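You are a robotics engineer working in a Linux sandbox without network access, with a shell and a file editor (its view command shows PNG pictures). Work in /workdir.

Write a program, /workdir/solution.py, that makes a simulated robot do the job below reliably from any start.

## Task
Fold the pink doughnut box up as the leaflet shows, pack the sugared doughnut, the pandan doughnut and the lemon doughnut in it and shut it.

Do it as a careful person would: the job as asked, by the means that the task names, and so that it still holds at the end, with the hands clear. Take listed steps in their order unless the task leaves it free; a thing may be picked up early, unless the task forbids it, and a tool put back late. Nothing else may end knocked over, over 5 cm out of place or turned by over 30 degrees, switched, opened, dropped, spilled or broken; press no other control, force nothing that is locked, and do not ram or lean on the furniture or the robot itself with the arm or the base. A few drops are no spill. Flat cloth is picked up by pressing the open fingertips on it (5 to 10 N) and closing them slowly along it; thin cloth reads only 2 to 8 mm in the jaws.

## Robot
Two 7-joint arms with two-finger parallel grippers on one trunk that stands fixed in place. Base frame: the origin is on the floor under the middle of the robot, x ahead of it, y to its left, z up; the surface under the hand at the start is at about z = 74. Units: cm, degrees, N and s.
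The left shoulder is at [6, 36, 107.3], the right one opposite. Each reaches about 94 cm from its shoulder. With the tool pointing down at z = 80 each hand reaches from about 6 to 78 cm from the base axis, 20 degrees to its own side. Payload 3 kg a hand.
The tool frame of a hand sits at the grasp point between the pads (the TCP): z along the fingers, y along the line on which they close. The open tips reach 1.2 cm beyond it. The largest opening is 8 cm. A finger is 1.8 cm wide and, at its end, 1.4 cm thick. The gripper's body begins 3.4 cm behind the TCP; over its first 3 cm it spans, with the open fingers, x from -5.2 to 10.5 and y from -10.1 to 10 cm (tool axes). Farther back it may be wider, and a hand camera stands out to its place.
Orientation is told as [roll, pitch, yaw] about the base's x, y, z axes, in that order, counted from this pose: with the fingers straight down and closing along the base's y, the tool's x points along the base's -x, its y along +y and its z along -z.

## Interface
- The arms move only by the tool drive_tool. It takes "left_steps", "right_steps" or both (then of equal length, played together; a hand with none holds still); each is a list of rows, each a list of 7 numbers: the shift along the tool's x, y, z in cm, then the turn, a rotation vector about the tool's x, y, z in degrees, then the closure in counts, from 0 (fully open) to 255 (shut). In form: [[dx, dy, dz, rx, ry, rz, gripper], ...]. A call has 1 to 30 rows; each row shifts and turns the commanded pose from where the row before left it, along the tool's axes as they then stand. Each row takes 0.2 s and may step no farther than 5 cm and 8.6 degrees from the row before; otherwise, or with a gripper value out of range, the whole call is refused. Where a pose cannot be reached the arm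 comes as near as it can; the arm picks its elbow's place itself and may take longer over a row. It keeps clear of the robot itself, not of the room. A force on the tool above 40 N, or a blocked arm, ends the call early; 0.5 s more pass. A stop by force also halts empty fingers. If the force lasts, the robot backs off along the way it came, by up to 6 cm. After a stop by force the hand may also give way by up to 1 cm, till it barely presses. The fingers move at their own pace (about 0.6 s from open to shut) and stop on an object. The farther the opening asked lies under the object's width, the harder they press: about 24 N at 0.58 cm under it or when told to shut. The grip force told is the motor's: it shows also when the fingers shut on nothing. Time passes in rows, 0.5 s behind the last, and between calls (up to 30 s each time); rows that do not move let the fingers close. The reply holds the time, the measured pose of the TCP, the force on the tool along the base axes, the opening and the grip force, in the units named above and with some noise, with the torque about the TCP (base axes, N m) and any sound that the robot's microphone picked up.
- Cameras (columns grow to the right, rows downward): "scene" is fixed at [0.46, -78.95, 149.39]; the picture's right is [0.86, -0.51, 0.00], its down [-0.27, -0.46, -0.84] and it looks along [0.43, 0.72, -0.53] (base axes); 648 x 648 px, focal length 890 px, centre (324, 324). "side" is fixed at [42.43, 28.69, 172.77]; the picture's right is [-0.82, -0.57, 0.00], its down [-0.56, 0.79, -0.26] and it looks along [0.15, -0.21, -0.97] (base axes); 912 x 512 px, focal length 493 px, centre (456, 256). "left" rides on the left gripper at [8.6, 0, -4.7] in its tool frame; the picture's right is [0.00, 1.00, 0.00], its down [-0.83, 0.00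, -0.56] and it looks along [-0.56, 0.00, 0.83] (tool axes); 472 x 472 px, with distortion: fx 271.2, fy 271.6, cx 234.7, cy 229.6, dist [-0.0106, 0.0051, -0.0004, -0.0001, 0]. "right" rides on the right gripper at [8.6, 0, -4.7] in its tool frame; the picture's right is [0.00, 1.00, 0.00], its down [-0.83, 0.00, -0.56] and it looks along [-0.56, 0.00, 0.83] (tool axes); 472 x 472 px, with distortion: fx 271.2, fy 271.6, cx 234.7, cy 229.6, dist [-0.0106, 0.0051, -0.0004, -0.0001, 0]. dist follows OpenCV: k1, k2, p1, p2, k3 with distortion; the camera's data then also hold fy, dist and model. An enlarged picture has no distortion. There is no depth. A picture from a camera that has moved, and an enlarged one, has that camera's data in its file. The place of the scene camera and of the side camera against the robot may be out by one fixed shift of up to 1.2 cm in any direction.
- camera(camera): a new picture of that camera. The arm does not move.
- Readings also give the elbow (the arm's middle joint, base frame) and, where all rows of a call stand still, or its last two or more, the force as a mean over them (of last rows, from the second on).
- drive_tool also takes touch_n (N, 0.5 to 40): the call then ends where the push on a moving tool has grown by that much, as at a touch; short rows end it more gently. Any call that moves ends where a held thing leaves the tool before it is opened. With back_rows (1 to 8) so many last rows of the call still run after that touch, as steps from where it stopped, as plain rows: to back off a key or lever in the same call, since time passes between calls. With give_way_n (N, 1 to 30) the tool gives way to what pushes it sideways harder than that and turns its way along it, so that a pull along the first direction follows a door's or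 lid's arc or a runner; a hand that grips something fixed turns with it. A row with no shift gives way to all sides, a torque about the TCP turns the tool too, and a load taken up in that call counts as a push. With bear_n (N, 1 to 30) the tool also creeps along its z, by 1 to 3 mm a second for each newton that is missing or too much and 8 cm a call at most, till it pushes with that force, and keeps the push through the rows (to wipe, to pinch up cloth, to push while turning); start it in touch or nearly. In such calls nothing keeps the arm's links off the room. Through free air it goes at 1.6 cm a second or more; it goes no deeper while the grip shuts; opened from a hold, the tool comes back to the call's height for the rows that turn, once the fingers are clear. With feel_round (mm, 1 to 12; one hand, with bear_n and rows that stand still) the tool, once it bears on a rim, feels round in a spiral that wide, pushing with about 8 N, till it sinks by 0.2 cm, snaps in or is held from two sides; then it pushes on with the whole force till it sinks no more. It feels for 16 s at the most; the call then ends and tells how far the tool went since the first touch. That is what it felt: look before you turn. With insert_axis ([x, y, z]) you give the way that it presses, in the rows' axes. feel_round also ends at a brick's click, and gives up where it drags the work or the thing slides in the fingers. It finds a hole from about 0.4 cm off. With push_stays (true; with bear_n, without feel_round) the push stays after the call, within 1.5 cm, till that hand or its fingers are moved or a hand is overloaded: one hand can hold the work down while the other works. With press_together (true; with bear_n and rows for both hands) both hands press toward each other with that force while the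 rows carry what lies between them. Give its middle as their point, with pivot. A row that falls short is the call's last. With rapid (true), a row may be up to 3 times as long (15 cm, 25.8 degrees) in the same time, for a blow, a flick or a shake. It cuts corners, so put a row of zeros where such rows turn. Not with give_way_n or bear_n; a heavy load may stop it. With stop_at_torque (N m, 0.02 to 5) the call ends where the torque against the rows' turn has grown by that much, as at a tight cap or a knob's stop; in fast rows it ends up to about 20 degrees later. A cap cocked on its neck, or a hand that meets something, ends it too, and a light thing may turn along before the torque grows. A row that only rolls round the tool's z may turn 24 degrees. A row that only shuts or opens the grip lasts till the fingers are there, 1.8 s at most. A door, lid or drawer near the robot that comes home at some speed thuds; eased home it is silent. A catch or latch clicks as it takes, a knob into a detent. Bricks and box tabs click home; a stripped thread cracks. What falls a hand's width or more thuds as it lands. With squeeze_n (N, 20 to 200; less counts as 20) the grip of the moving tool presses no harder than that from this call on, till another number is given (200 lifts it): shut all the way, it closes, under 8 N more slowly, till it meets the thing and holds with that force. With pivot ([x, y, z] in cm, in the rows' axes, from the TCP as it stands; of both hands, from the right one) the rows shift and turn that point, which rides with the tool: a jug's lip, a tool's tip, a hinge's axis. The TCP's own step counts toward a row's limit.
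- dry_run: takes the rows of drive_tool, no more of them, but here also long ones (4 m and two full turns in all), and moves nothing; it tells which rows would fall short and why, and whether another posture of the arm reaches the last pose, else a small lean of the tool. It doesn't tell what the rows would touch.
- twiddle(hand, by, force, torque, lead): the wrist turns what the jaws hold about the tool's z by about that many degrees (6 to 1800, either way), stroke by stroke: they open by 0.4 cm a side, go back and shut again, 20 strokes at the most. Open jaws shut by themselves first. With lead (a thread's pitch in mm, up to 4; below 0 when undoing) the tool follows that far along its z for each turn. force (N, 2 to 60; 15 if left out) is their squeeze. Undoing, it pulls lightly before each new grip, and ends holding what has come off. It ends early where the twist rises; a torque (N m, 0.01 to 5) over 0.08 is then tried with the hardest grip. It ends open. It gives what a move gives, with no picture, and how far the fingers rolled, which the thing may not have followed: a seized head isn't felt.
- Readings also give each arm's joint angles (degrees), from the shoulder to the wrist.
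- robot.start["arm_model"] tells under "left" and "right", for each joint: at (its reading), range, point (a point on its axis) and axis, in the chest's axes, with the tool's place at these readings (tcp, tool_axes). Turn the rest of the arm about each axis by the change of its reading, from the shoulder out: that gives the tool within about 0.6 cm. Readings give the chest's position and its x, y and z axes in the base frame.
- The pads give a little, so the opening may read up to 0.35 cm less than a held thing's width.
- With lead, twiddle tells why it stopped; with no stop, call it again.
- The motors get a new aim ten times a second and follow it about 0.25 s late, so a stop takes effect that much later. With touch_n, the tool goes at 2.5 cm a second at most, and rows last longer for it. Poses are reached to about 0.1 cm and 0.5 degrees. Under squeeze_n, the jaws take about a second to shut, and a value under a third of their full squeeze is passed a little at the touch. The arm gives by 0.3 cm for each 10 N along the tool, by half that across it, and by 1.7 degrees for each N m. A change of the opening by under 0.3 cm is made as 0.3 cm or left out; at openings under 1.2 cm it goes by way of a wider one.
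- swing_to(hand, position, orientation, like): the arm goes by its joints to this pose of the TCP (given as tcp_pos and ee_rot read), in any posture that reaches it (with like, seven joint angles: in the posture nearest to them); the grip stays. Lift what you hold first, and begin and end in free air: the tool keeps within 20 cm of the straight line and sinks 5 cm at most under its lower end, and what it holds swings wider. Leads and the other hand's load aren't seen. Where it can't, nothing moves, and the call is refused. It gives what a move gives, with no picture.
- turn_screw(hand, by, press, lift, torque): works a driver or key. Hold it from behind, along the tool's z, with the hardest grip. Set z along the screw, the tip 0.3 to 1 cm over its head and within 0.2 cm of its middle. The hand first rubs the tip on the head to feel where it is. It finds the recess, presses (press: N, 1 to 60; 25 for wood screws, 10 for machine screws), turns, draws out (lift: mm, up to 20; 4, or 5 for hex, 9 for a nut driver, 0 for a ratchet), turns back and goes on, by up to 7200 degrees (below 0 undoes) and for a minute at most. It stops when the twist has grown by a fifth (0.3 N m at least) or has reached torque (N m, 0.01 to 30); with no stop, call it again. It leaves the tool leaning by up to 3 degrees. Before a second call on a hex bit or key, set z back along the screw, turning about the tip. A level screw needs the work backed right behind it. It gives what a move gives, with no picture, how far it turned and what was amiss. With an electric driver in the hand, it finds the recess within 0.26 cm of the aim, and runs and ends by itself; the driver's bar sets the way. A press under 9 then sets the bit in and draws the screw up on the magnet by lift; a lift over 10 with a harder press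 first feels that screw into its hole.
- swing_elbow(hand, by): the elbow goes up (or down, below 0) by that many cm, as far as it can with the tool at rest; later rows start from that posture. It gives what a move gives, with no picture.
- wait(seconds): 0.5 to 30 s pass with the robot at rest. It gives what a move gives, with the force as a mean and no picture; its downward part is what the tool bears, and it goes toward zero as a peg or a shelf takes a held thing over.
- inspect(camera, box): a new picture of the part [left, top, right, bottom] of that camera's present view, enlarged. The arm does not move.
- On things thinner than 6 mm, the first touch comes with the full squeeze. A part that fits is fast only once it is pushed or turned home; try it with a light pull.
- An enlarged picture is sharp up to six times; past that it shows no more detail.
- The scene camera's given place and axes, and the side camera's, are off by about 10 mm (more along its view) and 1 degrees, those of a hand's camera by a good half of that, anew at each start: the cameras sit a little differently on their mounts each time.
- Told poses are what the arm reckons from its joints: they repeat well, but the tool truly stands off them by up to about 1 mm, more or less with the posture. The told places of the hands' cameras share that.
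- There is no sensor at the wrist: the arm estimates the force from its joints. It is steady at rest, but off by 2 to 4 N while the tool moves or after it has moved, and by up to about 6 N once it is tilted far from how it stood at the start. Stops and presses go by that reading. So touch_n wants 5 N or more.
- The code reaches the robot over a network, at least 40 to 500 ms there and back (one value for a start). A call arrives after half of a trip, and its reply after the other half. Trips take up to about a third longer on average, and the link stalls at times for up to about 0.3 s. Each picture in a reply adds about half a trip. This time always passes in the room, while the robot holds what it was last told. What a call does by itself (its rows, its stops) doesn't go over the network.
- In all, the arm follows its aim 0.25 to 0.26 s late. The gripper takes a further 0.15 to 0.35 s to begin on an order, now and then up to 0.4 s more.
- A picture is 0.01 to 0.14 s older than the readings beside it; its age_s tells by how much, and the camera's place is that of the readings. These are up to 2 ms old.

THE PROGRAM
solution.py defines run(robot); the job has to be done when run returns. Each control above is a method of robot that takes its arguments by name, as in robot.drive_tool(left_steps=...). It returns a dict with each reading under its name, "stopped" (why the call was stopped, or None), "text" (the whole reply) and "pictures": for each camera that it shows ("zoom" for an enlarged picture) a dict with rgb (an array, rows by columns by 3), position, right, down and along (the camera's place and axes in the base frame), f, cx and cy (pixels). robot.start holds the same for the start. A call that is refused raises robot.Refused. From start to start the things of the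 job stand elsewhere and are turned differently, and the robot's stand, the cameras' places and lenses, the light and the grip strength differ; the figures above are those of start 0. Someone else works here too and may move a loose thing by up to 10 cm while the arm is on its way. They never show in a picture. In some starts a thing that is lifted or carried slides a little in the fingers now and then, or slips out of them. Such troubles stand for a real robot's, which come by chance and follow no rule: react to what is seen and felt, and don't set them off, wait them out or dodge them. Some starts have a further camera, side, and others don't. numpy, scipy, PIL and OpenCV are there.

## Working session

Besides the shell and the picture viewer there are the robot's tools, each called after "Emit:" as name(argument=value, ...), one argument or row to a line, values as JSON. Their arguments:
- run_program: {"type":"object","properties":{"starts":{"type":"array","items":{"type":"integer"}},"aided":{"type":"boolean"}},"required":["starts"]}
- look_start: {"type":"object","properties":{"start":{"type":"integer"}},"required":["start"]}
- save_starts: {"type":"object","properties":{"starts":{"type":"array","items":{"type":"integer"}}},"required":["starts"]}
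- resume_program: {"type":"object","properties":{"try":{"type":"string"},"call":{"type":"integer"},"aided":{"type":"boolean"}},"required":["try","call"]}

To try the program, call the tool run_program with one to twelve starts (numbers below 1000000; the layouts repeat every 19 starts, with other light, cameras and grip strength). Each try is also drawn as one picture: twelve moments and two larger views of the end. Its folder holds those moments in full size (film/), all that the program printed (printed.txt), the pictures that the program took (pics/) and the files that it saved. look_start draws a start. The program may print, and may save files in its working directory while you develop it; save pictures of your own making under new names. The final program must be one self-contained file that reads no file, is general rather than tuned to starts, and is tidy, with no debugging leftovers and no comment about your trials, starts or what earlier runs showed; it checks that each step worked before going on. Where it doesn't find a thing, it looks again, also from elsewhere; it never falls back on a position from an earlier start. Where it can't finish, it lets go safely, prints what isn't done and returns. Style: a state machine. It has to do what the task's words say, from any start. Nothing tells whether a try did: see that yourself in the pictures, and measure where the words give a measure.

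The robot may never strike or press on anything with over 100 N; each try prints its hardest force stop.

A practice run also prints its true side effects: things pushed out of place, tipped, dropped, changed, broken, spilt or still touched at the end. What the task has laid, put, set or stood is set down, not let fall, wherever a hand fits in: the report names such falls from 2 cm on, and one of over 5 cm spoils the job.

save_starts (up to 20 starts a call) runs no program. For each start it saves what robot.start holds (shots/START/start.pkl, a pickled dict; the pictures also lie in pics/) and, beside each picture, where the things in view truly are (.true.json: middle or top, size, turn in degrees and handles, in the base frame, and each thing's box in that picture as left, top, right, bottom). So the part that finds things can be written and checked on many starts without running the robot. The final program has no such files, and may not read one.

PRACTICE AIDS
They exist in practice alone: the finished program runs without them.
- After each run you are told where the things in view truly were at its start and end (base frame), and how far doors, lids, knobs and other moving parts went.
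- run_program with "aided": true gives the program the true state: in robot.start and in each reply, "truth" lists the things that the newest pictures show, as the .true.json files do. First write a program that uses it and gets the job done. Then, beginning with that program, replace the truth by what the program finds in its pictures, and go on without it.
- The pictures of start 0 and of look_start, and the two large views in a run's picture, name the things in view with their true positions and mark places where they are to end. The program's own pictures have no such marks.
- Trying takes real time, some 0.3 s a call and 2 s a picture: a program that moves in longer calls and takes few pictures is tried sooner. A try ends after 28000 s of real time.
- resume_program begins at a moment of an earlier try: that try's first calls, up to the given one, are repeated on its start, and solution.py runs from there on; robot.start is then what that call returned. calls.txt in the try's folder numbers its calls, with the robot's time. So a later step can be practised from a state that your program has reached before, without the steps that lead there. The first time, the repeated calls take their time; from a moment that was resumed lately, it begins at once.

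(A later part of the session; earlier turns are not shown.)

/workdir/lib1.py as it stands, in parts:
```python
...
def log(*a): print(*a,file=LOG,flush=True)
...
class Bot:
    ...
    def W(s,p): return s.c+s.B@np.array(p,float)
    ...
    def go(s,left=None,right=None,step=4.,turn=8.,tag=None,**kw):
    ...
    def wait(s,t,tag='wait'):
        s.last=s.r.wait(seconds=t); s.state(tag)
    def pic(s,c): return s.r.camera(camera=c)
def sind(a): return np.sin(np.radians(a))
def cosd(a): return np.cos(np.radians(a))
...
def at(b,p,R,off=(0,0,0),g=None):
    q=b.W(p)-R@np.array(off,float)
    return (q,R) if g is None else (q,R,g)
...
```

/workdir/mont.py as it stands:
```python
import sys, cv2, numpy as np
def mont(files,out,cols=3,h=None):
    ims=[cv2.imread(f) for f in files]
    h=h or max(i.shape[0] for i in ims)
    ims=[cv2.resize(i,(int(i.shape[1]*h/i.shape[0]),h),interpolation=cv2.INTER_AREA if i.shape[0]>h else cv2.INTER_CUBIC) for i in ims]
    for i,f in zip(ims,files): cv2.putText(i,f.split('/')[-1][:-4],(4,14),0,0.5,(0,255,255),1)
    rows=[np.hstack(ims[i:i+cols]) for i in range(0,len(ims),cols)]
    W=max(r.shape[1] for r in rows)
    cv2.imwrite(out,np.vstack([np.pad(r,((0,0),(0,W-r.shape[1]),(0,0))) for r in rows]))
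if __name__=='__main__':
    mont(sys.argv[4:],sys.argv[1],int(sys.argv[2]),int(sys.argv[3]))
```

```bash
cd /workdir && cat >> lib1.py <<'EOF'
def toolx(b,z,x):
    z=np.array(z,float); z/=np.linalg.norm(z); x=np.array(x,float); x-=z*(x@z); x/=np.linalg.norm(x)
    return b.B@np.column_stack([x,np.cross(z,x),z])
def dry(b,left=None,right=None):
    keep=dict(b.cmd),dict(b.grip); ways={h:w for h,w in (('left',left),('right',right)) if w}
    rows={h+'_steps':b.rows(h,w,[1]*len(w)) for h,w in ways.items()}
    b.cmd,b.grip=keep
    return b.r.dry_run(**rows)
EOF
cat lib1.py > solution.py && cat >> solution.py <<'EOF'
def run(robot):
    b=Bot(robot); W=b.W
    # front wall
    RL=toolx(b,[sind(28),0,-cosd(28)],[-1,0,0]); RR=toolx(b,[0,0,-1],[1,0,0])
    RR=toolx(b,[0,0,-1],[-1,0,0])
    for nm,R2 in (('cam-in',toolx(b,[0,0,-1],[-1,0,0])),('cam-out',toolx(b,[0,0,-1],[1,0,0]))):
        for Y in (-13.5,-8):
            r=dry(b,left=[(W([-5,0,1.7]),RL)]*25,right=[(W([14-0.75*i,Y,1.3 if Y<-10 else 6]),R2) for i in range(25)])
            log(nm,Y,r['text'][:500])
    X=4
    b.go(left=[(W([-6,0,10]),RL,0)],right=[(W([X,-16,12]),RR,255)],tag='pre')
    b.go(left=[(W([-6,0,2.5]),RL)])
    b.go(left=[(W([-6,0,1.0]),RL)]*3,step=0.3,tag='press')
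    b.show=('right',)
    off=(0,1.38,1.25); i0=0.9
    b.go(right=[at(b,[X,-12.9,1],RR,off)])
    b.go(right=[at(b,[X,-12.9,-0.05],RR,off)]*2+[at(b,[X,-12.15+i0,-0.05],RR,off)]*2,step=0.3,tag='push')
    def arc(a,r): return at(b,[X,-5.65-r*cosd(a),r*sind(a)],RR,off)
    for a0 in range(0,48,8):
        b.go(right=[arc(a,6.5-i0) for a in a0+np.arange(1,5)*2],tag=f'arc {a0+8}')
    b.go(right=[arc(a,r) for a,r in ((52,5.5),(56,5.4),(60,5.3),(64,5.2))],tag='pop')
    b.go(left=[(W([-6,0,4]),RL),(W([-6,10,4]),RL)])
    b.go(left=[(W([-6,10,2.5]),RL)])
    b.go(left=[(W([-6,10,1.0]),RL)]*3,step=0.3,tag='press')
    def cyc(top,hold=0,low=40):
        b.go(right=[arc(a,5.2) for a in np.arange(70,top+1,5)],step=1,tag=f'to {top}')
        if hold: b.wait(hold)
        b.go(right=[arc(a,5.2 if a>70 else 5.2+(70-a)*0.04) for a in np.arange(top-5,low-1,-10)],step=1.2,tag='back')
    cyc(130); cyc(130); cyc(130); cyc(130,30); cyc(145); cyc(145,30); cyc(145)
    b.pic('scene')
EOF
```

```text
(no output)
```

Emit:
run_program(
  starts=[14],
  aided=true,
)

```text
start 14: the program ran to its end; ended at 139 s after 36 calls; force stops 0; side effects: none; picture: runs/016_start14/film.png
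truly, at the start (base frame, cm): pink doughnut box middle [47.8, 14.0, 74.1], turned -30.0 degrees; sugared doughnut middle [40.4, -28.7, 76.3], turned -26.0 degrees; pink doughnut box inside top [48.0, 14.3, 74.3], turned -30.0 degrees; pandan doughnut middle [44.2, -20.8, 76.3], turned -26.0 degrees; lemon doughnut middle [48.1, -12.9, 76.3], turned -26.0 degrees; pink doughnut box right back ear middle [63.4, 15.0, 74.1], turned to 0.0 degrees (shut 90.0, open 0.0); pink doughnut box right lid wing middle [67.2, 23.1, 74.1], turned to 0.0 degrees (shut 90.0, open 0.0); pink doughnut box back wall middle [52.3, 21.7, 74.1], turned to -0.0 degrees (shut 90.0, open 0.0); pink doughnut box lid middle [56.7, 29.2, 74.1], turned to -0.0 degrees (shut 90.0, open 0.0); pink doughnut box right outer wall middle [60.0, 6.9, 74.1], turned to -0.0 degrees (shut 90.0, open 0.0); pink doughnut box right wall top middle [63.1, 5.1, 74.1], turned to 0.0 degrees (shut 90.0, open 0.0); pink doughnut box tuck flap middle [61.0, 36.5, 74.1], turned to -0.0 degrees (shut 90.0, open 0.0); pink doughnut box right inner wall middle [66.1, 3.3, 74.1], turned to 0.0 degrees (shut 90.0, open 0.0); yellow t-shirt middle [77.0, -42.2, 77.6], its own corners (two of the hem, then the upper outer ends) [[85.0, -42.2, 74.2], [77.7, -43.3, 74.2], [72.3, -33.0, 74.1], [82.5, -50.5, 74.1]], the middle of its top edge [68.7, -40.9, 74.5], 19% lying open; pink doughnut box left lid wing middle [46.3, 35.4, 74.1], turned to 0.0 degrees (shut 90.0, open 0.0); pink doughnut box left back ear middle [41.0, 28.1, 74.1], turned to 0.0 degrees (shut 90.0, open 0.0)
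truly, at the end (base frame, cm): pink doughnut box middle [48.2, 14.8, 74.2], turned -30.0 degrees; sugared doughnut middle [40.4, -28.7, 76.3], turned -26.0 degrees; pink doughnut box inside top [48.4, 15.1, 74.3], turned -30.0 degrees; pandan doughnut middle [44.2, -20.8, 76.3], turned -26.0 degrees; lemon doughnut middle [48.1, -12.9, 76.3], turned -26.0 degrees; pink doughnut box front wall middle [43.7, 7.1, 74.2], turned to -0.0 degrees (shut 90.0, open 0.0); pink doughnut box back wall middle [52.6, 22.5, 74.2], turned to 0.0 degrees (shut 90.0, open 0.0); pink doughnut box left back ear middle [41.2, 28.8, 74.2], turned to 0.0 degrees (shut 90.0, open 0.0); pink doughnut box right front ear middle [55.1, 0.7, 74.2], turned to 0.0 degrees (shut 90.0, open 0.0); pink doughnut box lid middle [56.9, 30.1, 74.2], turned to -0.0 degrees (shut 90.0, open 0.0); pink doughnut box left lid wing middle [46.5, 36.1, 74.2], turned to 0.0 degrees (shut 90.0, open 0.0); pink doughnut box left outer wall middle [35.9, 21.8, 74.2], turned to 0.0 degrees (shut 90.0, open 0.0); pink doughnut box left wall top middle [32.8, 23.6, 74.2], turned to -0.0 degrees (shut 90.0, open 0.0); pink doughnut box right outer wall middle [60.4, 7.7, 74.2], turned to 0.0 degrees (shut 90.0, open 0.0); pink doughnut box left front ear middle [32.5, 13.6, 74.2], turned to 0.0 degrees (shut 90.0, open 0.0); pink doughnut box tuck flap middle [61.1, 37.3, 74.1], turned to 0.0 degrees (shut 90.0, open 0.0)
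truly, parts that move: pink doughnut box right back ear turns from 90 (shut) to 0 (open) degrees: 0 at the start, 0 to 0 on the way, 0 at the end; pink doughnut box right lid wing turns from 90 (shut) to 0 (open) degrees: 0 at the start, 0 to 0 on the way, 0 at the end; pink doughnut box back wall turns from 90 (shut) to 0 (open) degrees: -0 at the start, -0 to -0 on the way, 0 at the end; pink doughnut box lid turns from 90 (shut) to 0 (open) degrees: -0 at the start, -0 to -0 on the way, -0 at the end; pink doughnut box right outer wall turns from 90 (shut) to 0 (open) degrees: -0 at the start, -0 to -0 on the way, 0 at the end; pink doughnut box right wall top turns from 90 (shut) to 0 (open) degrees: 0 at the start, 0 to 0 on the way, -0 at the end; pink doughnut box tuck flap turns from 90 (shut) to 0 (open) degrees: -0 at the start, -0 to -0 on the way, 0 at the end; pink doughnut box right inner wall turns from 90 (shut) to 0 (open) degrees: 0 at the start, 0 to 0 on the way, 0 at the end
```

```bash
cd /workdir; cat runs/016*/log.txt | cut -c1-520
```

```text
cam-in -13.5 right hand would fall short: row 18, 19, 20, 21, 22, 23, 24, 25 (row 18: the arm would meet the other arm; short by 0.4 cm and 0.0 degrees; another posture of the arm reaches the last pose)
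cam-in -8 right hand would fall short: row 15, 16, 17, 18, 19, 20, 21, 22, 23, 24, 25 (row 15: the arm would meet the other arm; short by 0.4 cm and 0.0 degrees; another posture of the arm reaches the last pose)
cam-out -13.5 right hand would fall short: row 19, 20, 21, 22, 23, 24, 25 (row 19: the arm would meet the other arm; short by 1.0 cm and 0.0 degrees; another posture of the arm reaches the last pose)
cam-out -8 right hand would fall short: row 15, 16, 17, 18, 19, 20, 21, 22, 23, 24, 25 (row 15: the arm would meet the other arm; short by 0.4 cm and 0.0 degrees; another posture of the arm reaches the last pose)
pre t=4.0 L(-5.96,0.01,10.06)e(0.04,0.01,0.06)F(-0,2,-0) R(4.00,-15.93,12.00)e(0.00,0.07,0.00)F(0,-1,1) box(0.0,0.0,0.1)y-30.0t0 |    
press t=8.2 L(-5.85,0.10,5.93)e(0.15,0.10,4.93)F(-2,0,0) R(4.04,-15.94,12.05)e(0.04,0.06,0.05)F(0,-0,0) box(0.0,0.0,0.1)y-30.0t0 |    
push t=12.7 R(4.05,-12.60,1.26)e(0.05,0.03,0.06)F(1,0,1) box(-0.1,0.9,0.2)y-30.0t0 |    
arc 8 t=14.3 R(4.01,-12.49,2.14)e(0.01,0.09,0.11)F(0,0,-1) box(-0.1,0.9,0.2)y-30.0t0 |    
arc 16 t=15.9 R(4.05,-12.42,2.87)e(0.05,-0.00,0.08)F(1,-1,-1) box(-0.1,0.9,0.2)y-30.0t0 |    
arc 24 t=17.4 R(4.04,-12.12,3.52)e(0.04,0.02,-0.01)F(-0,-1,-0) box(-0.1,0.9,0.2)y-30.0t0 |    
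arc 32 t=19.0 R(4.04,-11.73,4.32)e(0.04,0.05,0.10)F(1,-0,0) box(-0.1,0.9,0.2)y-30.0t0 |    
arc 40 t=20.5 R(4.06,-11.32,4.84)e(0.06,0.00,-0.01)F(2,-2,-0) box(-0.1,0.9,0.2)y-30.0t0 |    
arc 48 t=22.0 R(4.09,-10.68,5.46)e(0.09,0.10,0.05)F(2,-2,-0) box(-0.1,0.9,0.2)y-30.0t0 |    
pop t=23.6 R(4.09,-9.30,5.96)e(0.09,0.01,0.04)F(2,1,-1) box(-0.1,0.9,0.2)y-30.0t0 |    
press t=29.4 R(4.07,-9.28,5.96)e(0.07,0.03,0.04)F(2,0,1) box(-0.1,0.9,0.2)y-30.0t0 |    
to 130 t=32.7 R(4.07,-3.73,5.24)e(0.07,-0.05,0.01)F(0,2,0) box(-0.1,0.9,0.2)y-30.0t0 |    
back t=35.3 R(4.05,-11.40,5.66)e(0.05,0.01,0.03)F(1,-0,1) box(-0.1,0.9,0.2)y-30.0t0 |    
to 130 t=39.1 R(4.03,-3.71,5.26)e(0.03,-0.03,0.03)F(-1,0,1) box(-0.1,0.9,0.2)y-30.0t0 |    
back t=41.7 R(4.10,-11.43,5.68)e(0.10,-0.01,0.05)F(-0,2,-1) box(-0.1,0.9,0.2)y-30.0t0 |    
to 130 t=45.5 R(4.06,-3.68,5.27)e(0.06,0.01,0.04)F(1,1,0) box(-0.1,0.9,0.2)y-30.0t0 |    
back t=48.1 R(4.04,-11.41,5.71)e(0.04,0.01,0.08)F(1,2,1) box(-0.1,0.9,0.2)y-30.0t0 |    
to 130 t=51.9 R(4.07,-3.70,5.28)e(0.07,-0.02,0.05)F(0,-1,1) box(-0.1,0.9,0.2)y-30.0t0 |    
wait t=82.6 R(4.07,-3.70,5.29)e(0.07,-0.01,0.06)F(1,-1,1) box(-0.1,0.9,0.2)y-30.0t0 |    
back t=85.2 R(4.05,-11.44,5.72)e(0.05,-0.02,0.09)F(0,2,0) box(-0.1,0.9,0.2)y-30.0t0 |    
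to 145 t=89.5 R(4.09,-2.78,4.29)e(0.09,-0.01,0.06)F(-1,1,0) box(-0.1,0.9,0.2)y-30.0t0 |    
back t=92.5 R(4.06,-11.89,5.48)e(0.06,0.04,0.12)F(0,1,0) box(-0.1,0.9,0.2)y-30.0t0 |    
to 145 t=97.1 R(4.05,-2.82,4.26)e(0.05,-0.05,0.03)F(0,0,0) box(-0.1,0.9,0.2)y-30.0t0 |    
wait t=127.8 R(4.06,-2.83,4.27)e(0.06,-0.06,0.04)F(-0,-0,0) box(-0.1,0.9,0.2)y-30.0t0 |    
back t=130.8 R(3.99,-11.99,5.49)e(-0.01,-0.06,0.13)F(-1,2,2) box(-0.1,0.9,0.2)y-30.0t0 |    
to 145 t=135.4 R(4.08,-2.86,4.29)e(0.08,-0.09,0.06)F(0,-1,0) box(-0.1,0.9,0.2)y-30.0t0 |    
back t=138.4 R(4.09,-12.03,5.42)e(0.09,-0.09,0.06)F(-1,1,-1) box(-0.1,0.9,0.2)y-30.0t0 |    
```

```bash
cd /workdir && ls runs/016*/film; head -5 runs/016*/calls.txt; python3 - <<'EOF'
import pickle,json
st=pickle.load(open('shots/14/start.pkl','rb'))
print(json.dumps(st['arm_model'])[:2500])
print([k for k in st])
EOF
```

```text
00_0s.png
01_6s.png
02_19s.png
03_25s.png
04_33s.png
05_45s.png
06_52s.png
07_90s.png
08_97s.png
09_128s.png
10_139s.png
11_139s.png
1 0.2 s dry_run
2 0.5 s dry_run
3 0.7 s dry_run
4 1.0 s dry_run
5 4.0 s drive_tool
{"left": {"at": [11.32, 4.96, 5.36, 118.25, -0.66, 56.84, 16.97], "range": [[-164.0, 164.0], [-99.0, 99.0], [-164.0, 164.0], [6.0, 174.0], [-164.0, 164.0], [-33.0, 179.0], [-209.0, 119.0]], "point": [[6.0, 36.0, 0.0], [6.0, 36.0, 0.0], [8.68, 35.46, 31.48], [16.55, 33.1, 30.77], [51.63, 22.49, 16.65], [51.63, 22.49, 16.65], [60.05, 19.93, 5.95]], "axis": [[0.0, 0.0, -1.0], [0.1963, 0.9806, 0.0], [-0.0848, 0.017, -0.9963], [0.2866, 0.958, -0.0081], [-0.8005, 0.2441, 0.5474], [0.2926, 0.9562, 0.0015], [0.0001, -0.0016, 1.0]], "slides": [false, false, false, false, false, false, false], "tcp": [60.05, 19.95, -4.05], "tool_axes": [[-1.0, 0.0008, 0.0001], [0.0008, 1.0, 0.0016], [-0.0001, 0.0016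, -1.0]]}, "right": {"at": [5.4, 3.59, -0.06, 113.13, -0.01, 63.24, 5.37], "range": [[-164.0, 164.0], [-99.0, 99.0], [-164.0, 164.0], [6.0, 174.0], [-164.0, 164.0], [-33.0, 179.0], [-209.0, 119.0]], "point": [[6.0, -36.0, 0.0], [6.0, -36.0, 0.0], [7.97, -35.81, 31.54], [16.17, -35.05, 31.02], [54.01, -31.51, 21.12], [54.01, -31.51, 21.12], [62.78, -30.69, 10.43]], "axis": [[0.0, 0.0, 1.0], [-0.0941, 0.9956, 0.0], [0.0624, 0.0059, 0.998], [-0.093, 0.9957, -0.0001], [0.8893, 0.0831, -0.4497], [-0.0931, 0.9957, -0.0002], [0.0006, -0.0001, -1.0]], "slides": [false, false, false, false, false, false, false], "tcp": [62.79, -30.7, 0.43], "tool_axes": [[-1.0, 0.0005, -0.0006], [0.0005, 1.0, -0.0001], [0.0006, -0.0001, -1.0]]}}
['stopped', 'text', 'clock', 'left_tcp_pos', 'left_ee_rot', 'left_wrist_force', 'left_torque', 'left_grip_width', 'left_grip_force', 'left_joint angles', 'left_elbow', 'right_tcp_pos', 'right_ee_rot', 'right_wrist_force', 'right_torque', 'right_grip_width', 'right_grip_force', 'right_joint angles', 'right_elbow', 'chest position', 'chest axes', 'pictures', 'arm_model']
```

View /workdir/runs/016_start14/film.png

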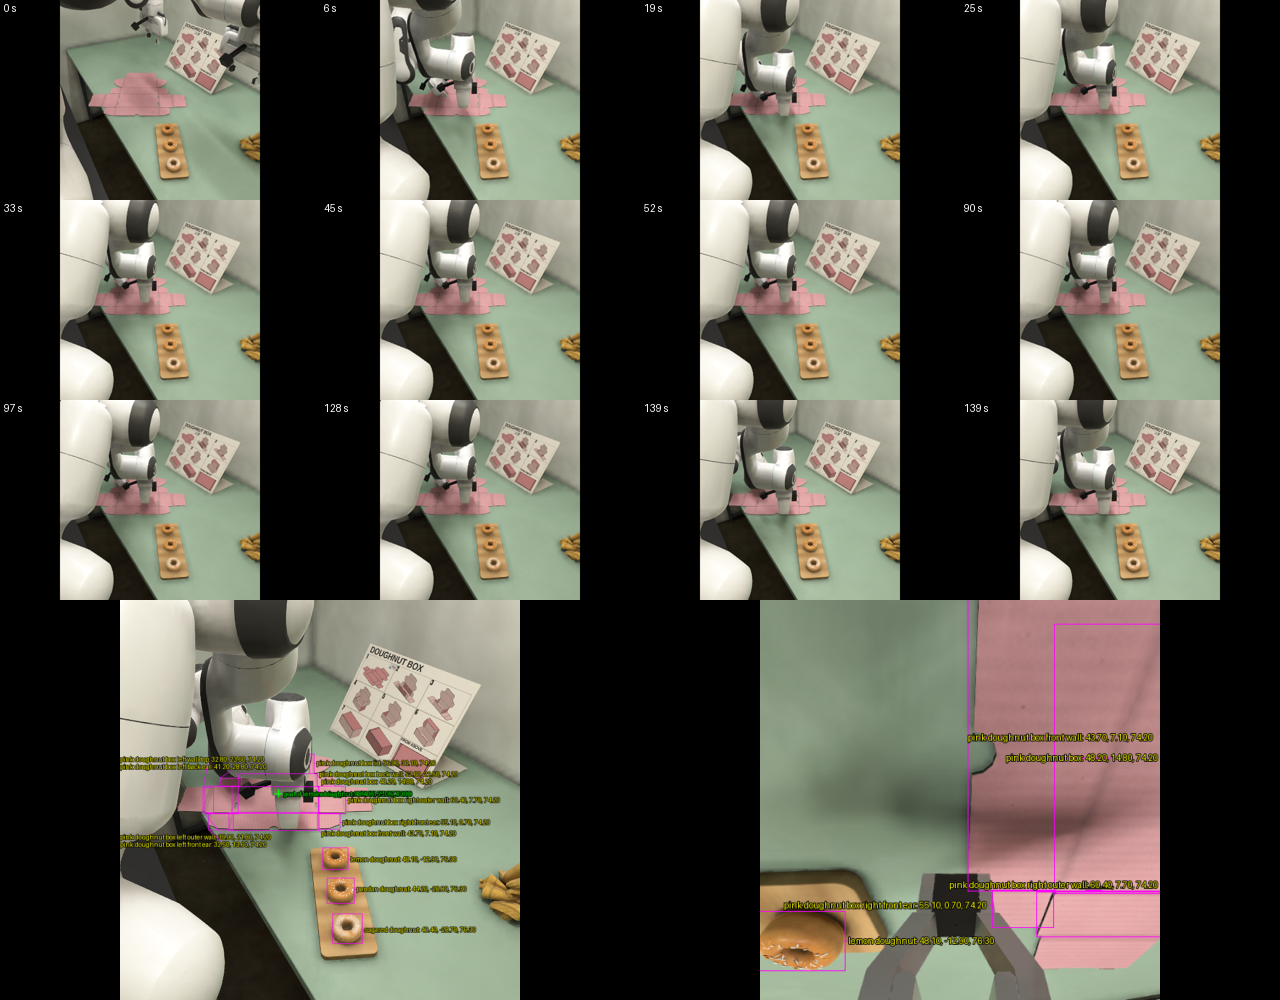

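```bash
mkdir -p /workdir/src && cd /workdir/src && cat > core.py <<'EOF'
import numpy as np
import cv2
from collections import namedtuple
from scipy.optimize import least_squares
from scipy.spatial.transform import Rotation

# ---------------------------------------------------------------- geometry
UP = np.array([0., 0., 1.])
DOWNWARD = np.diag([-1., 1., -1.])
SIDE = {'left': -1, 'right': 1}
OTHER = {'left': 'right', 'right': 'left'}
Pose = namedtuple('Pose', 'p R width', defaults=[None])


class Trouble(Exception):
    """A step did not work."""


def sin(a):
    return np.sin(np.radians(a))


def cos(a):
    return np.cos(np.radians(a))


def unit(v):
    v = np.asarray(v, float)
    return v / np.linalg.norm(v)


def about(axis, angle):
    return Rotation.from_rotvec(unit(axis) * np.radians(angle)).as_matrix()


def wrap(a):
    return (a + 180) % 360 - 180


class Frame:
    """A level frame that stands on the table."""

    def __init__(self, origin, yaw):
        self.o, self.yaw, self.R = np.array(origin, float), float(yaw), about(UP, yaw)

    def world(self, p):
        return self.o + np.asarray(p, float) @ self.R.T

    def local(self, p):
        return (np.asarray(p, float) - self.o) @ self.R

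    def child(self, x, y, yaw=0):
        return Frame(self.world([x, y, 0]), self.yaw + yaw)

    def pose(self, p, camera, lean=0, toward=None, at=(0, 0, 0), width=None):
        """The tool pose that has its point `at` on p. Upright, the hand has its camera on the
        bearing `camera`; from there it leans by `lean` to the bearing `toward`."""
        toward = camera if toward is None else toward
        R = self.R @ about([-sin(toward), cos(toward), 0], lean) @ about(UP, camera - 180) @ DOWNWARD
        return Pose(self.world(p) - R @ np.asarray(at, float), R, width)


# ---------------------------------------------------------------- motion
class Hands:
    """Drives both tools through poses in the base frame and keeps track of their aims."""

    def __init__(self, robot):
        self.robot, self.reply = robot, robot.start
        self.closure = {h: self.counts(self.width(h)) for h in SIDE}
        self.aim = {h: self.pose(h) for h in SIDE}

    @staticmethod
    def counts(width):
        return int(round(255 * (1 - np.clip(width, 0, 8) / 8)))

    def pose(self, hand):
        R = Rotation.from_euler('xyz', self.reply[hand + '_ee_rot'], degrees=True).as_matrix()
        return Pose(np.array(self.reply[hand + '_tcp_pos'], float), R @ DOWNWARD)

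    def force(self, hand):
        return np.array(self.reply[hand + '_wrist_force'], float)

    def width(self, hand):
        return float(self.reply[hand + '_grip_width'])

    def plan(self, ways, step, turn):
        """Cuts the ways into rows, in step with each other."""
        legs = max(len(w) for w in ways.values())
        ways = {h: [self.aim[h]] + list(w) + [w[-1]] * (legs - len(w)) for h, w in ways.items()}
        rows, closure = {h: [] for h in ways}, dict(self.closure)
        for i in range(legs):
            shift = {h: w[i + 1].p - w[i].p for h, w in ways.items()}
            spin = {h: Rotation.from_matrix(w[i].R.T @ w[i + 1].R).as_rotvec() for h, w in ways.items()}
            n = max(max(np.linalg.norm(shift[h]) / step, np.degrees(np.linalg.norm(spin[h])) / turn) for h in ways)
            n = max(1, int(np.ceil(n - 1e-6)))
            for h, w in ways.items():
                if w[i + 1].width is not None:
                    closure[h] = self.counts(w[i + 1].width)
                for k in range(n):
                    R = w[i].R @ Rotation.from_rotvec(spin[h] * k / n).as_matrix()
                    rows[h].append([*map(float, R.T @ shift[h] / n), *map(float, np.degrees(spin[h] / n)), closure[h]])
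        return rows

    def move(self, ways, step=4.5, turn=8., may_stop=False, **options):
        """Follows the ways; returns False if the call was stopped (allowed with may_stop)."""
        rows = self.plan(ways, step, turn)
        for i in range(0, len(next(iter(rows.values()))), 30):
            self.reply = self.robot.drive_tool(**{h + '_steps': r[i:i + 30] for h, r in rows.items()}, **options)
            for h, r in rows.items():
                self.closure[h] = r[i:i + 30][-1][6]
            short = 'short' in self.reply['text']
            if self.reply['stopped'] or short:
                self.aim = {h: self.pose(h) for h in SIDE}
                if may_stop and not short:
                    return False
                raise Trouble(self.reply['stopped'] or 'a pose is out of reach')
        for h, w in ways.items():
            self.aim[h] = Pose(w[-1].p, w[-1].R)
        return True

    def go(self, hand, *poses, **options):
        return self.move({hand: poses}, **options)

    def shifted(self, hand, by, width=None):
        return Pose(self.aim[hand].p + np.asarray(by, float), self.aim[hand].R, width)

    def wait(self, seconds):
        self.reply = self.robot.wait(seconds=seconds)
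EOF
cat > dev.py <<'EOF'

# ---------------------------------------------------------------- development only
np.set_printoptions(precision=2, suppress=True, linewidth=200)
LOG = open('log.txt', 'w')
def log(*a): print(*a, file=LOG, flush=True)
SH = {'pink doughnut box ': '', 'right ': 'R', 'left ': 'L', 'lid wing': 'wing', 'wall top': 'top', ' wall': '', ' ear': 'E', ' flap': ''}
def short(n):
    for a, b in SH.items(): n = n.replace(a, b)
    return n
KNOWN = {}
class Spy:
    def __init__(s, r):
        s.r = r; s.start = r.start; s.Refused = r.Refused; s.n = 0; s.note(r.start)
    def note(s, rep):
        for t in rep.get('truth', []): KNOWN[t['name']] = dict(t, call=s.n)
    def __getattr__(s, k):
        f = getattr(s.r, k)
        def g(*a, **kw):
            rep = f(*a, **kw); s.n += 1; s.note(rep)
            odd = [l for l in rep['text'].split('\n') if k != 'dry_run' and ('short' in l or 'sound' in l or 'heard' in l or 'microphone' in l or l.startswith('stopped'))]
            if odd: log('   !', s.n, ' '.join(odd)[:260])
            return rep
        return g
def true_box(z=74.):
    t = KNOWN['pink doughnut box']
    return Frame([t['centre'][0], t['centre'][1], z], t['yaw'])
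def state(H, F, tag, hands=('left', 'right')):
    f = lambda v, k: ','.join(f'{x:.{k}f}' for x in v)
    a = ' '.join(f"{short(n)}={x['now']:.0f}" for n, x in sorted(KNOWN.items()) if 'now' in x and abs(x['now']) >= 0.5 and x['call'] == H.robot.n)
    b = KNOWN.get('pink doughnut box')
    bs = f"box({f(F.local(b['centre']), 1)})y{wrap(b['yaw'] - F.yaw):.0f}t{b['tilt']}{'' if b['call'] == H.robot.n else '?'}" if b else ''
    hs = ' '.join(f"{h[0].upper()}({f(F.local(H.pose(h).p), 1)})e({f((H.pose(h).p - H.aim[h].p) @ F.R, 1)})F({f(H.force(h) @ F.R, 0)})" for h in hands)
    log(f"{H.robot.n} {tag} t{H.reply['clock']:.0f} {hs} {bs} {a}")
EOF
cat > exp.py <<'EOF'

TIP = 1.25
FACE = (-0.88, 0, TIP)      # lower edge of the fingertips' side away from the camera
ROUND = (-0.43, 0, 0.80)    # centre of that edge's rounding
def lift(H, hand, hinge, R, first, top, box):
    """hinge frame: x points from the hinge to the free edge"""
    def face(x, z): return hinge.pose([x, 0, z], 0, at=FACE, width=0)
    i0 = 0.75
    H.go(hand, face(R + 0.8, 8), face(R + 0.8, 1))
    H.go(hand, face(R + 0.8, -0.03), face(R - i0, -0.03), step=0.3); state(H, box, 'push', [hand])
    n = int(first / 0.2)
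    H.go(hand, *[face((R - i0) * cos(a), (R - i0) * sin(a)) for a in np.degrees(np.linspace(0, first / R, n + 1)[1:])]); state(H, box, 'first', [hand])
    H.go(hand, face(R + 0.5, first), step=0.4); state(H, box, 'rel', [hand])
    H.go(hand, face(R + 0.5, -0.03), face(R - i0, -0.03), step=0.4); state(H, box, 'push', [hand])
    d = first * 0.4
    a0 = np.degrees(d / R)
    A = np.arange(a0, top + .1, np.degrees(0.35 / R))
    for part in np.array_split(A, 5):
        H.go(hand, *[face((R - i0) * cos(a), max(0, (R - i0) * sin(a) - d - np.clip((a - 40) / 30, 0, 1) * (1.3 - d if d < 1.3 else 0))) for a in part]); state(H, box, f'arc{part[-1]:.0f}', [hand])
def run(robot):
    H = Hands(Spy(robot)); box = true_box()
    g = lambda F, z: F.pose([0, 4, z], 180, width=8)
    H.move({'left': [g(box, 20), g(box, 3)], 'right': [Pose(np.array([45., -25, 100]), DOWNWARD)]})
    H.go('left', g(box, 1.15), step=0.4); state(H, box, 'press')
    c0 = box.world([0, 5.5, 0]); c1 = np.array([48., 27., 74]); goal = Frame([50, 18, 74], 0)
    mid = lambda c, yaw: Frame(c, yaw).child(0, -5.5)
    H.go('left', g(mid(c1, box.yaw), 1.15), step=1.2); state(H, mid(c1, box.yaw), 'shift')
    H.go('left', *[g(mid(c1, y), 1.15) for y in np.linspace(box.yaw, 0, 25)], step=1.2); state(H, mid(c1, 0), 'turn')
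    H.go('left', g(goal, 1.15), step=1.2); state(H, goal, 'shift')
    H.go('left', g(goal, 8)); box = true_box()
    hold = lambda Y, z, s=1: box.pose([0, Y, z], 90 * s, 25, width=8)
    front = box.child(3, -5.65, -90)
    H.move({'left': [hold(-1, 8), hold(-1, 2.5)], 'right': [front.pose([9, 0, 14], 0, width=0)]})
    H.go('left', hold(-1, 1.0), step=0.4); state(H, box, 'hold')
    lift(H, 'right', front, 6.5, 1.4, 55, box)
    H.go('right', H.shifted('right', front.R @ [4, 0, -1.5]), step=0.8); state(H, box, 'rest', ['right'])
    H.go('left', hold(-1, 3), hold(4.6, 3)); H.go('left', hold(4.6, 1.0), step=0.4); box = true_box(); front = box.child(3, -5.65, -90)
    def push(a, r=5.2):
        return front.pose([r * cos(a) + .575 * sin(a), 0, .125 + r * sin(a) - .575 * cos(a)], 0, np.clip((a - 60) * .6, 0, 25), at=ROUND)
    def face(x, z): return front.pose([x, 0, z], 0, at=FACE)
    H.go('right', face(7, 1.3), *[face(6.2 * cos(a), 6.2 * sin(a) - 1.3) for a in np.arange(27, 80, 4)], step=0.6); state(H, box, 'up', ['right'])
    def cyc(top, t=0):
        H.go('right', *[push(a) for a in np.arange(85, top + 1, 5)], step=1); state(H, box, f'to{top}', ['right'])
        if t: H.wait(t)
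        H.go('right', *[push(a) for a in np.arange(top - 5, 79, -10)], face(6.2 * cos(50), 3.6), step=1.2); state(H, box, 'back', ['right'])
    cyc(125); cyc(125); cyc(125, 30); cyc(140); cyc(140, 30); cyc(150)
    H.move({'right': [H.shifted('right', [0, -3, 8])], 'left': [hold(4.6, 12)]})
    box = true_box(); back = box.child(0, 5.65, 90)
    hr = lambda z: box.pose([0, 1.0, z], -90, 8, width=8)
    H.move({'left': [back.pose([25, 0, 12], 0, width=0)], 'right': [hr(12)]})
    H.go('right', hr(2.5)); state(H, box, 'over'); H.go('right', hr(1.0), step=0.4); state(H, box, 'hold')
    lift(H, 'left', back, 23.35, 3.0, 75, box)
    H.go('left', H.shifted('left', back.R @ [16, 0, -6]), step=1.5); state(H, box, 'rest')
EOF
cat > ../build.sh <<'EOF'
#!/bin/bash
cd /workdir/src && cat "$@" > ../solution.py && python3 -m py_compile ../solution.py
EOF
chmod +x ../build.sh; ../build.sh core.py dev.py exp.py
```

```text
(no output)
```

Emit:
run_program(
  starts=[5],
  aided=true,
)

```text
start 5: the program crashed; ended at 11 s after 4 calls; force stops 1, the hardest at 40 N; side effects: donut box back is still touched; picture: runs/017_start5/film.png
truly, at the start (base frame, cm): pink doughnut box middle [43.1, 25.9, 74.1], turned -90.0 degrees; sugared doughnut middle [41.5, -21.7, 76.3], turned -46.0 degrees; pink doughnut box inside top [43.5, 25.9, 74.3], turned -90.0 degrees; pandan doughnut middle [47.8, -15.5, 76.3], turned -46.0 degrees; lemon doughnut middle [54.1, -9.4, 76.3], turned -46.0 degrees; pink doughnut box front wall middle [34.2, 25.8, 74.1], turned to 0.0 degrees (shut 90.0, open 0.0); pink doughnut box back wall middle [52.0, 25.9, 74.1], turned to -0.0 degrees (shut 90.0, open 0.0); pink doughnut box left outer wall middle [43.0, 40.0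, 74.1], turned to -0.0 degrees (shut 90.0, open 0.0); serving board middle [47.8, -15.5, 74.6], turned -46.0 degrees; pink doughnut box left front ear middle [34.3, 38.8, 74.1], turned to -0.0 degrees (shut 90.0, open 0.0); pink doughnut box left back ear middle [51.8, 38.9, 74.1], turned to 0.0 degrees (shut 90.0, open 0.0); pink doughnut box left wall top middle [43.0, 43.5, 74.1], turned to 0.0 degrees (shut 90.0, open 0.0); pink doughnut box right outer wall middle [43.2, 11.8, 74.1], turned to -0.0 degrees (shut 90.0, open 0.0); pink doughnut box left inner wall middle [43.0, 47.1, 74.1], turned to 0.0 degrees (shut 90.0, open 0.0); pink doughnut box right front ear middle [34.4, 12.8, 74.1], turned to -0.0 degrees (shut 90.0, open 0.0); pink doughnut box lid middle [60.7, 25.9, 74.1], turned to -0.0 degrees (shut 90.0, open 0.0)
truly, at the end (base frame, cm): pink doughnut box middle [43.0, 26.0, 74.1], turned -88.0 degrees; sugared doughnut middle [41.5, -21.7, 76.3], turned -46.0 degrees; pink doughnut box inside top [43.4, 26.0, 74.3], turned -88.0 degrees; pandan doughnut middle [47.8, -15.5, 76.3], turned -46.0 degrees; lemon doughnut middle [54.1, -9.4, 76.3], turned -46.0 degrees; pink doughnut box back wall middle [51.9, 26.4, 74.1], turned to -0.0 degrees (shut 90.0, open 0.0); pink doughnut box front wall middle [34.1, 25.6, 74.2], turned to 0.1 degrees (shut 90.0, open 0.0); pink doughnut box lid middle [60.6, 26.7, 74.1], turned to 0.0 degrees (shut 90.0, open 0.0); pink doughnut box right back ear middle [52.3, 13.4, 74.2], turned to 0.0 degrees (shut 90.0, open 0.0); pink doughnut box left back ear middle [51.2, 39.4, 74.2], turned to 0.0 degrees (shut 90.0, open 0.0); pink doughnut box right outer wall middle [43.6, 11.9, 74.2], turned to 0.0 degrees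 (shut 90.0, open 0.0); pink doughnut box left outer wall middle [42.4, 40.1, 74.2], turned to 0.0 degrees (shut 90.0, open 0.0); pink doughnut box right wall top middle [43.7, 8.3, 74.2], turned to -0.0 degrees (shut 90.0, open 0.0); pink doughnut box right front ear middle [34.8, 12.6, 74.2], turned to 0.0 degrees (shut 90.0, open 0.0); pink doughnut box left wall top middle [42.3, 43.7, 74.2], turned to -0.0 degrees (shut 90.0, open 0.0); pink doughnut box left front ear middle [33.7, 38.6, 74.2], turned to 0.0 degrees (shut 90.0, open 0.0)
truly, parts that move: pink doughnut box front wall turns from 90 (shut) to 0 (open) degrees: 0 at the start, 0 to 0.1 on the way, 0.1 at the end; pink doughnut box back wall turns from 90 (shut) to 0 (open) degrees: -0 at the start, -0 to -0 on the way, -0 at the end; pink doughnut box left outer wall turns from 90 (shut) to 0 (open) degrees: -0 at the start, -0 to -0 on the way, 0 at the end; pink doughnut box left front ear turns from 90 (shut) to 0 (open) degrees: -0 at the start, -0 to -0 on the way, 0 at the end; pink doughnut box left back ear turns from 90 (shut) to 0 (open) degrees: 0 at the start, 0 to 0 on the way, 0 at the end; pink doughnut box left wall top turns from 90 (shut) to 0 (open) degrees: 0 at the start, 0 to 0 on the way, -0 at the end; pink doughnut box right outer wall turns from 90 (shut) to 0 (open) degrees: -0 at the start, -0 to -0 on the way, 0 at the end; pink doughnut box left inner wall turns from 90 (shut) to 0 (open) degrees: 0 at the start, 0 to 0 on the way, 0 at the end
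Traceback (most recent call last):
  File "solution.py", line 189, in run
    H.go('left', *[g(mid(c1, y), 1.15) for y in np.linspace(box.yaw, 0, 25)], step=1.2); state(H, mid(c1, 0), 'turn')
    ~~~~^^^^^^^^^^^^^^^^^^^^^^^^^^^^^^^^^^^^^^^^^^^^^^^^^^^^^^^^^^^^^^^^^^^^^^^^^^^^^^^
  File "solution.py", line 122, in go
    return self.move({hand: poses}, **options)
           ~~~~~~~~~^^^^^^^^^^^^^^^^^^^^^^^^^^
  File "solution.py", line 116, in move
    raise Trouble(self.reply['stopped'] or 'a pose is out of reach')
<run_path>.Trouble: stopped in row 15 (left hand): the force on the tool passed its limit at 40 N (the readings are from after the stop); the commanded pose is now the measured one
```

```bash
cd /workdir; cat runs/017*/log.txt | cut -c1-300
```

```text
2 press t6 L(0.0,4.0,1.5)e(0.0,-0.0,0.4)F(-2,-2,8) R(50.9,1.9,26.0)e(0.0,-0.0,0.0)F(-0,1,-0) box(0.0,0.0,0.1)y0t0 
3 shift t7 L(0.2,4.1,1.5)e(0.2,0.1,0.4)F(3,0,8) R(52.0,2.5,26.0)e(0.0,-0.0,0.0)F(-0,1,-1) box(0.6,0.4,0.1)y0t0 
   ! 4 stopped in row 15 (left hand): the force on the tool passed its limit at 40 N (the readings are from after the stop); the commanded pose is now the measured one
```

```bash
cd /workdir && ls runs/017*/film; cat runs/017*/calls.txt; python3 mont.py pics/m.png 3 420 $(ls runs/017*/film/*.png | tail -n 6)
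```

```text
00_0s.png
01_0s.png
02_6s.png
03_6s.png
04_6s.png
05_6s.png
06_11s.png
07_11s.png
08_11s.png
09_11s.png
10_11s.png
11_11s.png
1 4.0 s drive_tool
2 5.9 s drive_tool
3 7.2 s drive_tool
4 10.9 s drive_tool
```

View /workdir/pics/m.png

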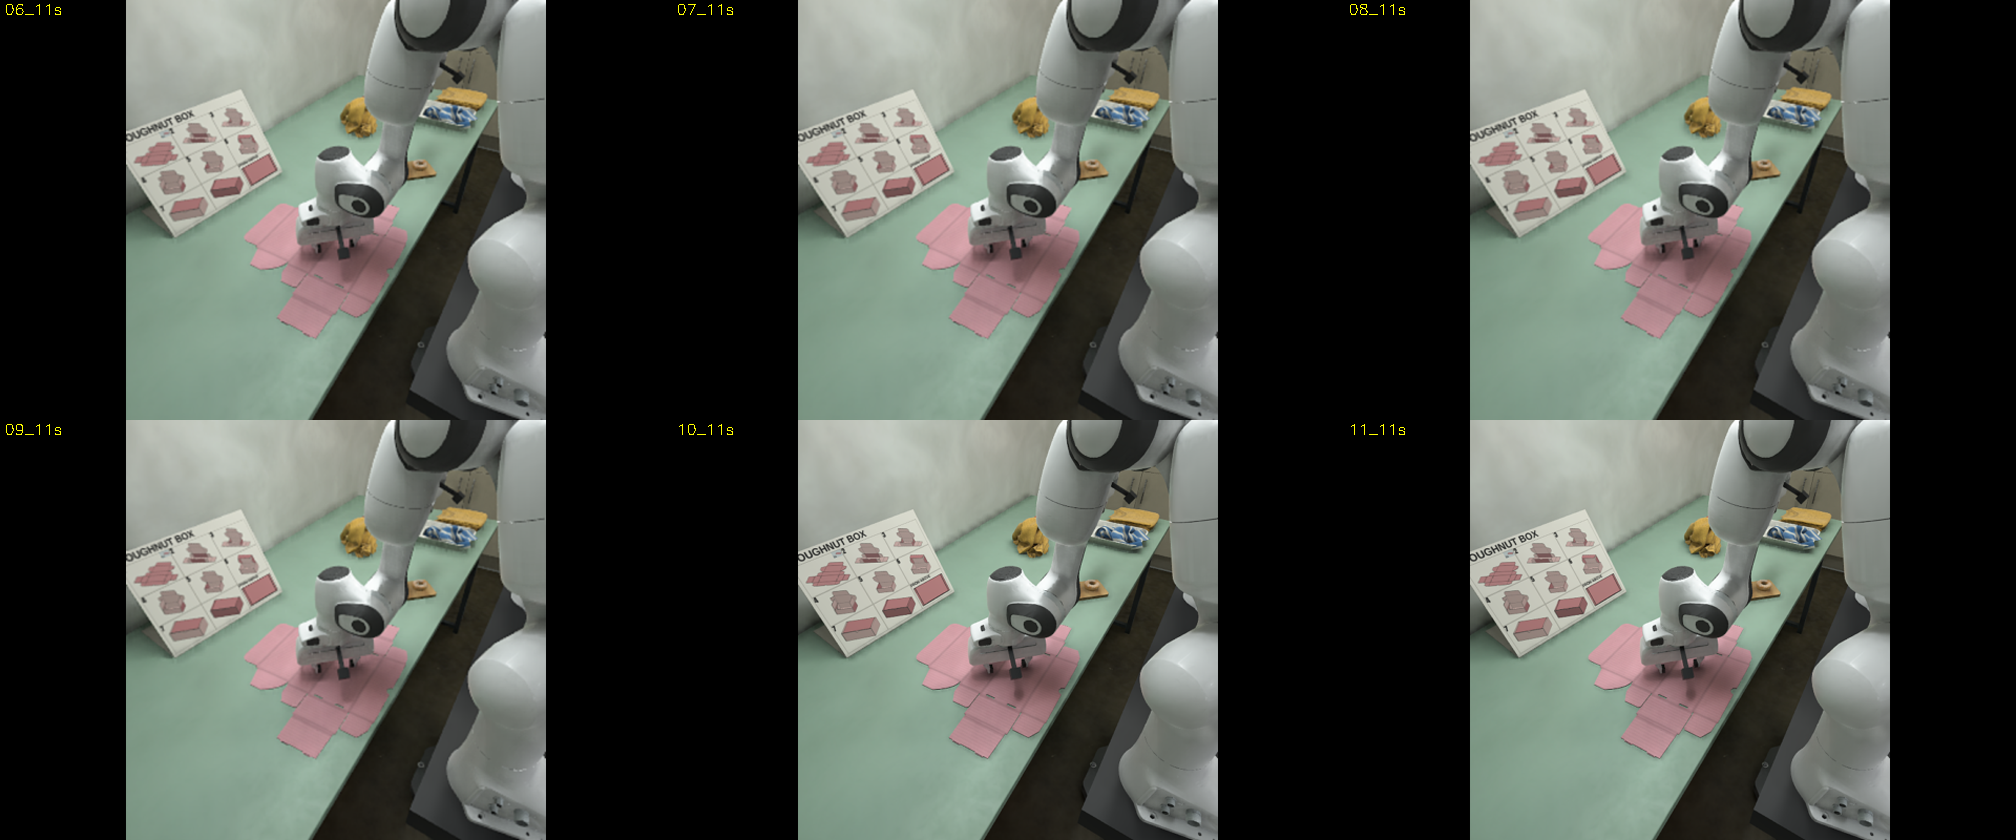

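```bash
cd /workdir/src && python3 - <<'EOF'
import re
s=open('core.py').read()
s=s.replace('''    def go(self, hand''','''    def reaches(self, ways):
        """Tells whether the arms could follow the ways; nothing moves."""
        rows = self.plan(ways, 400, 180)
        return 'short' not in self.robot.dry_run(**{h + '_steps': r for h, r in rows.items()})['text']

    def go(self, hand''')
open('core.py','w').write(s)
EOF
cat > exp.py <<'EOF'
TIP = 1.25
FACE = (-0.88, 0, TIP); ROUND = (-0.43, 0, 0.80)
LAY=[(52.3,26.1,-143),(45.2,28.8,-116),(40,4.5,-85),(46.8,15.1,-56),(41.5,20.3,-73),(43.1,25.9,-90),(51.3,22.4,-108),(53.9,27.4,-67),(47.8,19.6,-115),(59.2,24.7,-126),(54.4,26,-108),(55.9,30.4,-14),(43.5,17.6,-135),(43.2,23.1,-99),(47.8,14,-30),(48.1,13.5,-71),(44.9,26.6,-117),(44.7,18.7,-126),(50.6,24.2,-56)]
def run(robot):
    H = Hands(Spy(robot))
    H.move({'left': [Pose(np.array([48., 42, 100]), DOWNWARD)], 'right': [Pose(np.array([48., -20, 100]), DOWNWARD)]})
    why = {}
    for x, y, yaw in LAY:
        box = Frame([x, y, 74], yaw); out = []
        for w in ('right', 'left'):
            s = SIDE[w]
            for beta, h1, h2 in ((90, (0, -1), (0, 4.6)), (90, (-4, -1), (-4, 4.6)), (135, (-3, 0), (-4, 9.5)), (180, (-6, 0), (-6, 10))):
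                for xw in (3.5, 7):
                    front = box.child(s * xw, -5.65, -90)
                    hold = lambda h, z: box.pose([s * h[0], h[1], z], 90 + s * (beta - 90), 25)
                    face = lambda x, z: front.pose([x, 0, z], 0, at=FACE)
                    push = lambda a, r=5.2: front.pose([r * cos(a) + .575 * sin(a), 0, .125 + r * sin(a) - .575 * cos(a)], 0, np.clip((a - 60) * .6, 0, 15), at=ROUND)
                    hw = [hold(h1, 20), hold(h1, 1.6), hold(h1, 1.6), hold(h1, 1.6), hold(h2, 1.6), hold(h2, 1.6), hold(h2, 1.6), hold(h2, 1.6)]
                    ww = [face(9, 20), face(8, 8), face(6, 0), face(3.7, 4.2), face(7, 1), push(90), push(120), push(155)]
                    rows = H.plan({w: ww, OTHER[w]: hw}, 400, 180)
                    t = robot.dry_run(**{h + '_steps': r for h, r in rows.items()})['text']
                    m = [(a[0], int(b), c) for a, b, c in re.findall(r'(left|right) hand would fall short: row (\d+)[^(]*\(row \d+: ([^;]*)', t)]
                    if m:
                        a, b, c = min(m, key=lambda q: q[1]); out.append(f"{a}{b}{chr(65 + why.setdefault(c, len(why)))}")
                    else: out.append(' ok' if 'short' not in t else ' ??')
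            out.append('|')
        log(f'{x:.0f},{y:.0f},{yaw}'.ljust(11), ' '.join(out))
    log(why)
import re
EOF
../build.sh core.py dev.py exp.py
```

```text
(no output)
```

Emit:
run_program(
  starts=[5],
)

```text
start 5: the program ran to its end; ended at 124 s after 305 calls; force stops 0; side effects: none; picture: runs/018_start5/film.png
truly, at the start (base frame, cm): pink doughnut box middle [43.1, 25.9, 74.1], turned -90.0 degrees; sugared doughnut middle [41.5, -21.7, 76.3], turned -46.0 degrees; pink doughnut box inside top [43.5, 25.9, 74.3], turned -90.0 degrees; pandan doughnut middle [47.8, -15.5, 76.3], turned -46.0 degrees; lemon doughnut middle [54.1, -9.4, 76.3], turned -46.0 degrees; pink doughnut box front wall middle [34.2, 25.8, 74.1], turned to 0.0 degrees (shut 90.0, open 0.0); pink doughnut box back wall middle [52.0, 25.9, 74.1], turned to -0.0 degrees (shut 90.0, open 0.0); pink doughnut box left outer wall middle [43.0, 40.0, 74.1], turned to -0.0 degrees (shut 90.0, open 0.0); serving board middle [47.8, -15.5, 74.6], turned -46.0 degrees; pink doughnut box left front ear middle [34.3, 38.8, 74.1], turned to -0.0 degrees (shut 90.0, open 0.0); pink doughnut box left back ear middle [51.8, 38.9, 74.1], turned to 0.0 degrees (shut 90.0, open 0.0); pink doughnut box left wall top middle [43.0, 43.5, 74.1], turned to 0.0 degrees (shut 90.0, open 0.0); pink doughnut box right outer wall middle [43.2, 11.8, 74.1], turned to -0.0 degrees (shut 90.0, open 0.0); pink doughnut box left inner wall middle [43.0, 47.1, 74.1], turned to 0.0 degrees (shut 90.0, open 0.0); pink doughnut box right front ear middle [34.4, 12.8, 74.1], turned to -0.0 degrees (shut 90.0, open 0.0); pink doughnut box lid middle [60.7, 25.9, 74.1], turned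 to -0.0 degrees (shut 90.0, open 0.0)
truly, at the end (base frame, cm): pink doughnut box middle [43.1, 25.9, 74.1], turned -90.0 degrees; sugared doughnut middle [41.5, -21.7, 76.3], turned -46.0 degrees; pink doughnut box inside top [43.5, 25.9, 74.3], turned -90.0 degrees; pandan doughnut middle [47.8, -15.5, 76.3], turned -46.0 degrees; lemon doughnut middle [54.1, -9.4, 76.3], turned -46.0 degrees; serving board middle [47.8, -15.5, 74.6], turned -46.0 degrees; pink doughnut box left back ear middle [51.8, 38.9, 74.1], turned to 0.0 degrees (shut 90.0, open 0.0); pink doughnut box left wall top middle [43.0, 43.5, 74.1], turned to 0.0 degrees (shut 90.0, open 0.0); pink doughnut box left outer wall middle [43.0, 40.0, 74.1], turned to -0.0 degrees (shut 90.0, open 0.0); pink doughnut box left inner wall middle [43.0, 47.1, 74.1], turned to 0.0 degrees (shut 90.0, open 0.0); pink doughnut box left lid wing middle [60.7, 38.0, 74.1], turned to 0.0 degrees (shut 90.0, open 0.0); pink doughnut box left front ear middle [34.3, 38.8, 74.1], turned to -0.0 degrees (shut 90.0, open 0.0); pink doughnut box back wall middle [52.0, 25.9, 74.1], turned to -0.0 degrees (shut 90.0, open 0.0); pink doughnut box lid middle [60.7, 25.9, 74.1], turned to -0.0 degrees (shut 90.0, open 0.0); pink doughnut box front wall middle [34.2, 25.8, 74.1], turned to 0.0 degrees (shut 90.0, open 0.0); pink doughnut box right inner wall middle [43.2, 4.6, 74.1], turned to 0.0 degrees (shut 90.0, open 0.0)
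truly, parts that move: pink doughnut box front wall turns from 90 (shut) to 0 (open) degrees: 0 at the start, 0 to 0 on the way, 0 at the end; pink doughnut box back wall turns from 90 (shut) to 0 (open) degrees: -0 at the start, -0 to -0 on the way, -0 at the end; pink doughnut box left outer wall turns from 90 (shut) to 0 (open) degrees: -0 at the start, -0 to -0 on the way, -0 at the end; pink doughnut box left front ear turns from 90 (shut) to 0 (open) degrees: -0 at the start, -0 to -0 on the way, -0 at the end; pink doughnut box left back ear turns from 90 (shut) to 0 (open) degrees: 0 at the start, 0 to 0 on the way, 0 at the end; pink doughnut box left wall top turns from 90 (shut) to 0 (open) degrees: 0 at the start, 0 to 0 on the way, 0 at the end; pink doughnut box right outer wall turns from 90 (shut) to 0 (open) degrees: -0 at the start, -0 to -0 on the way, -0 at the end; pink doughnut box left inner wall turns from 90 (shut) to 0 (open) degrees: 0 at the start, 0 to 0 on the way, 0 at the end
```

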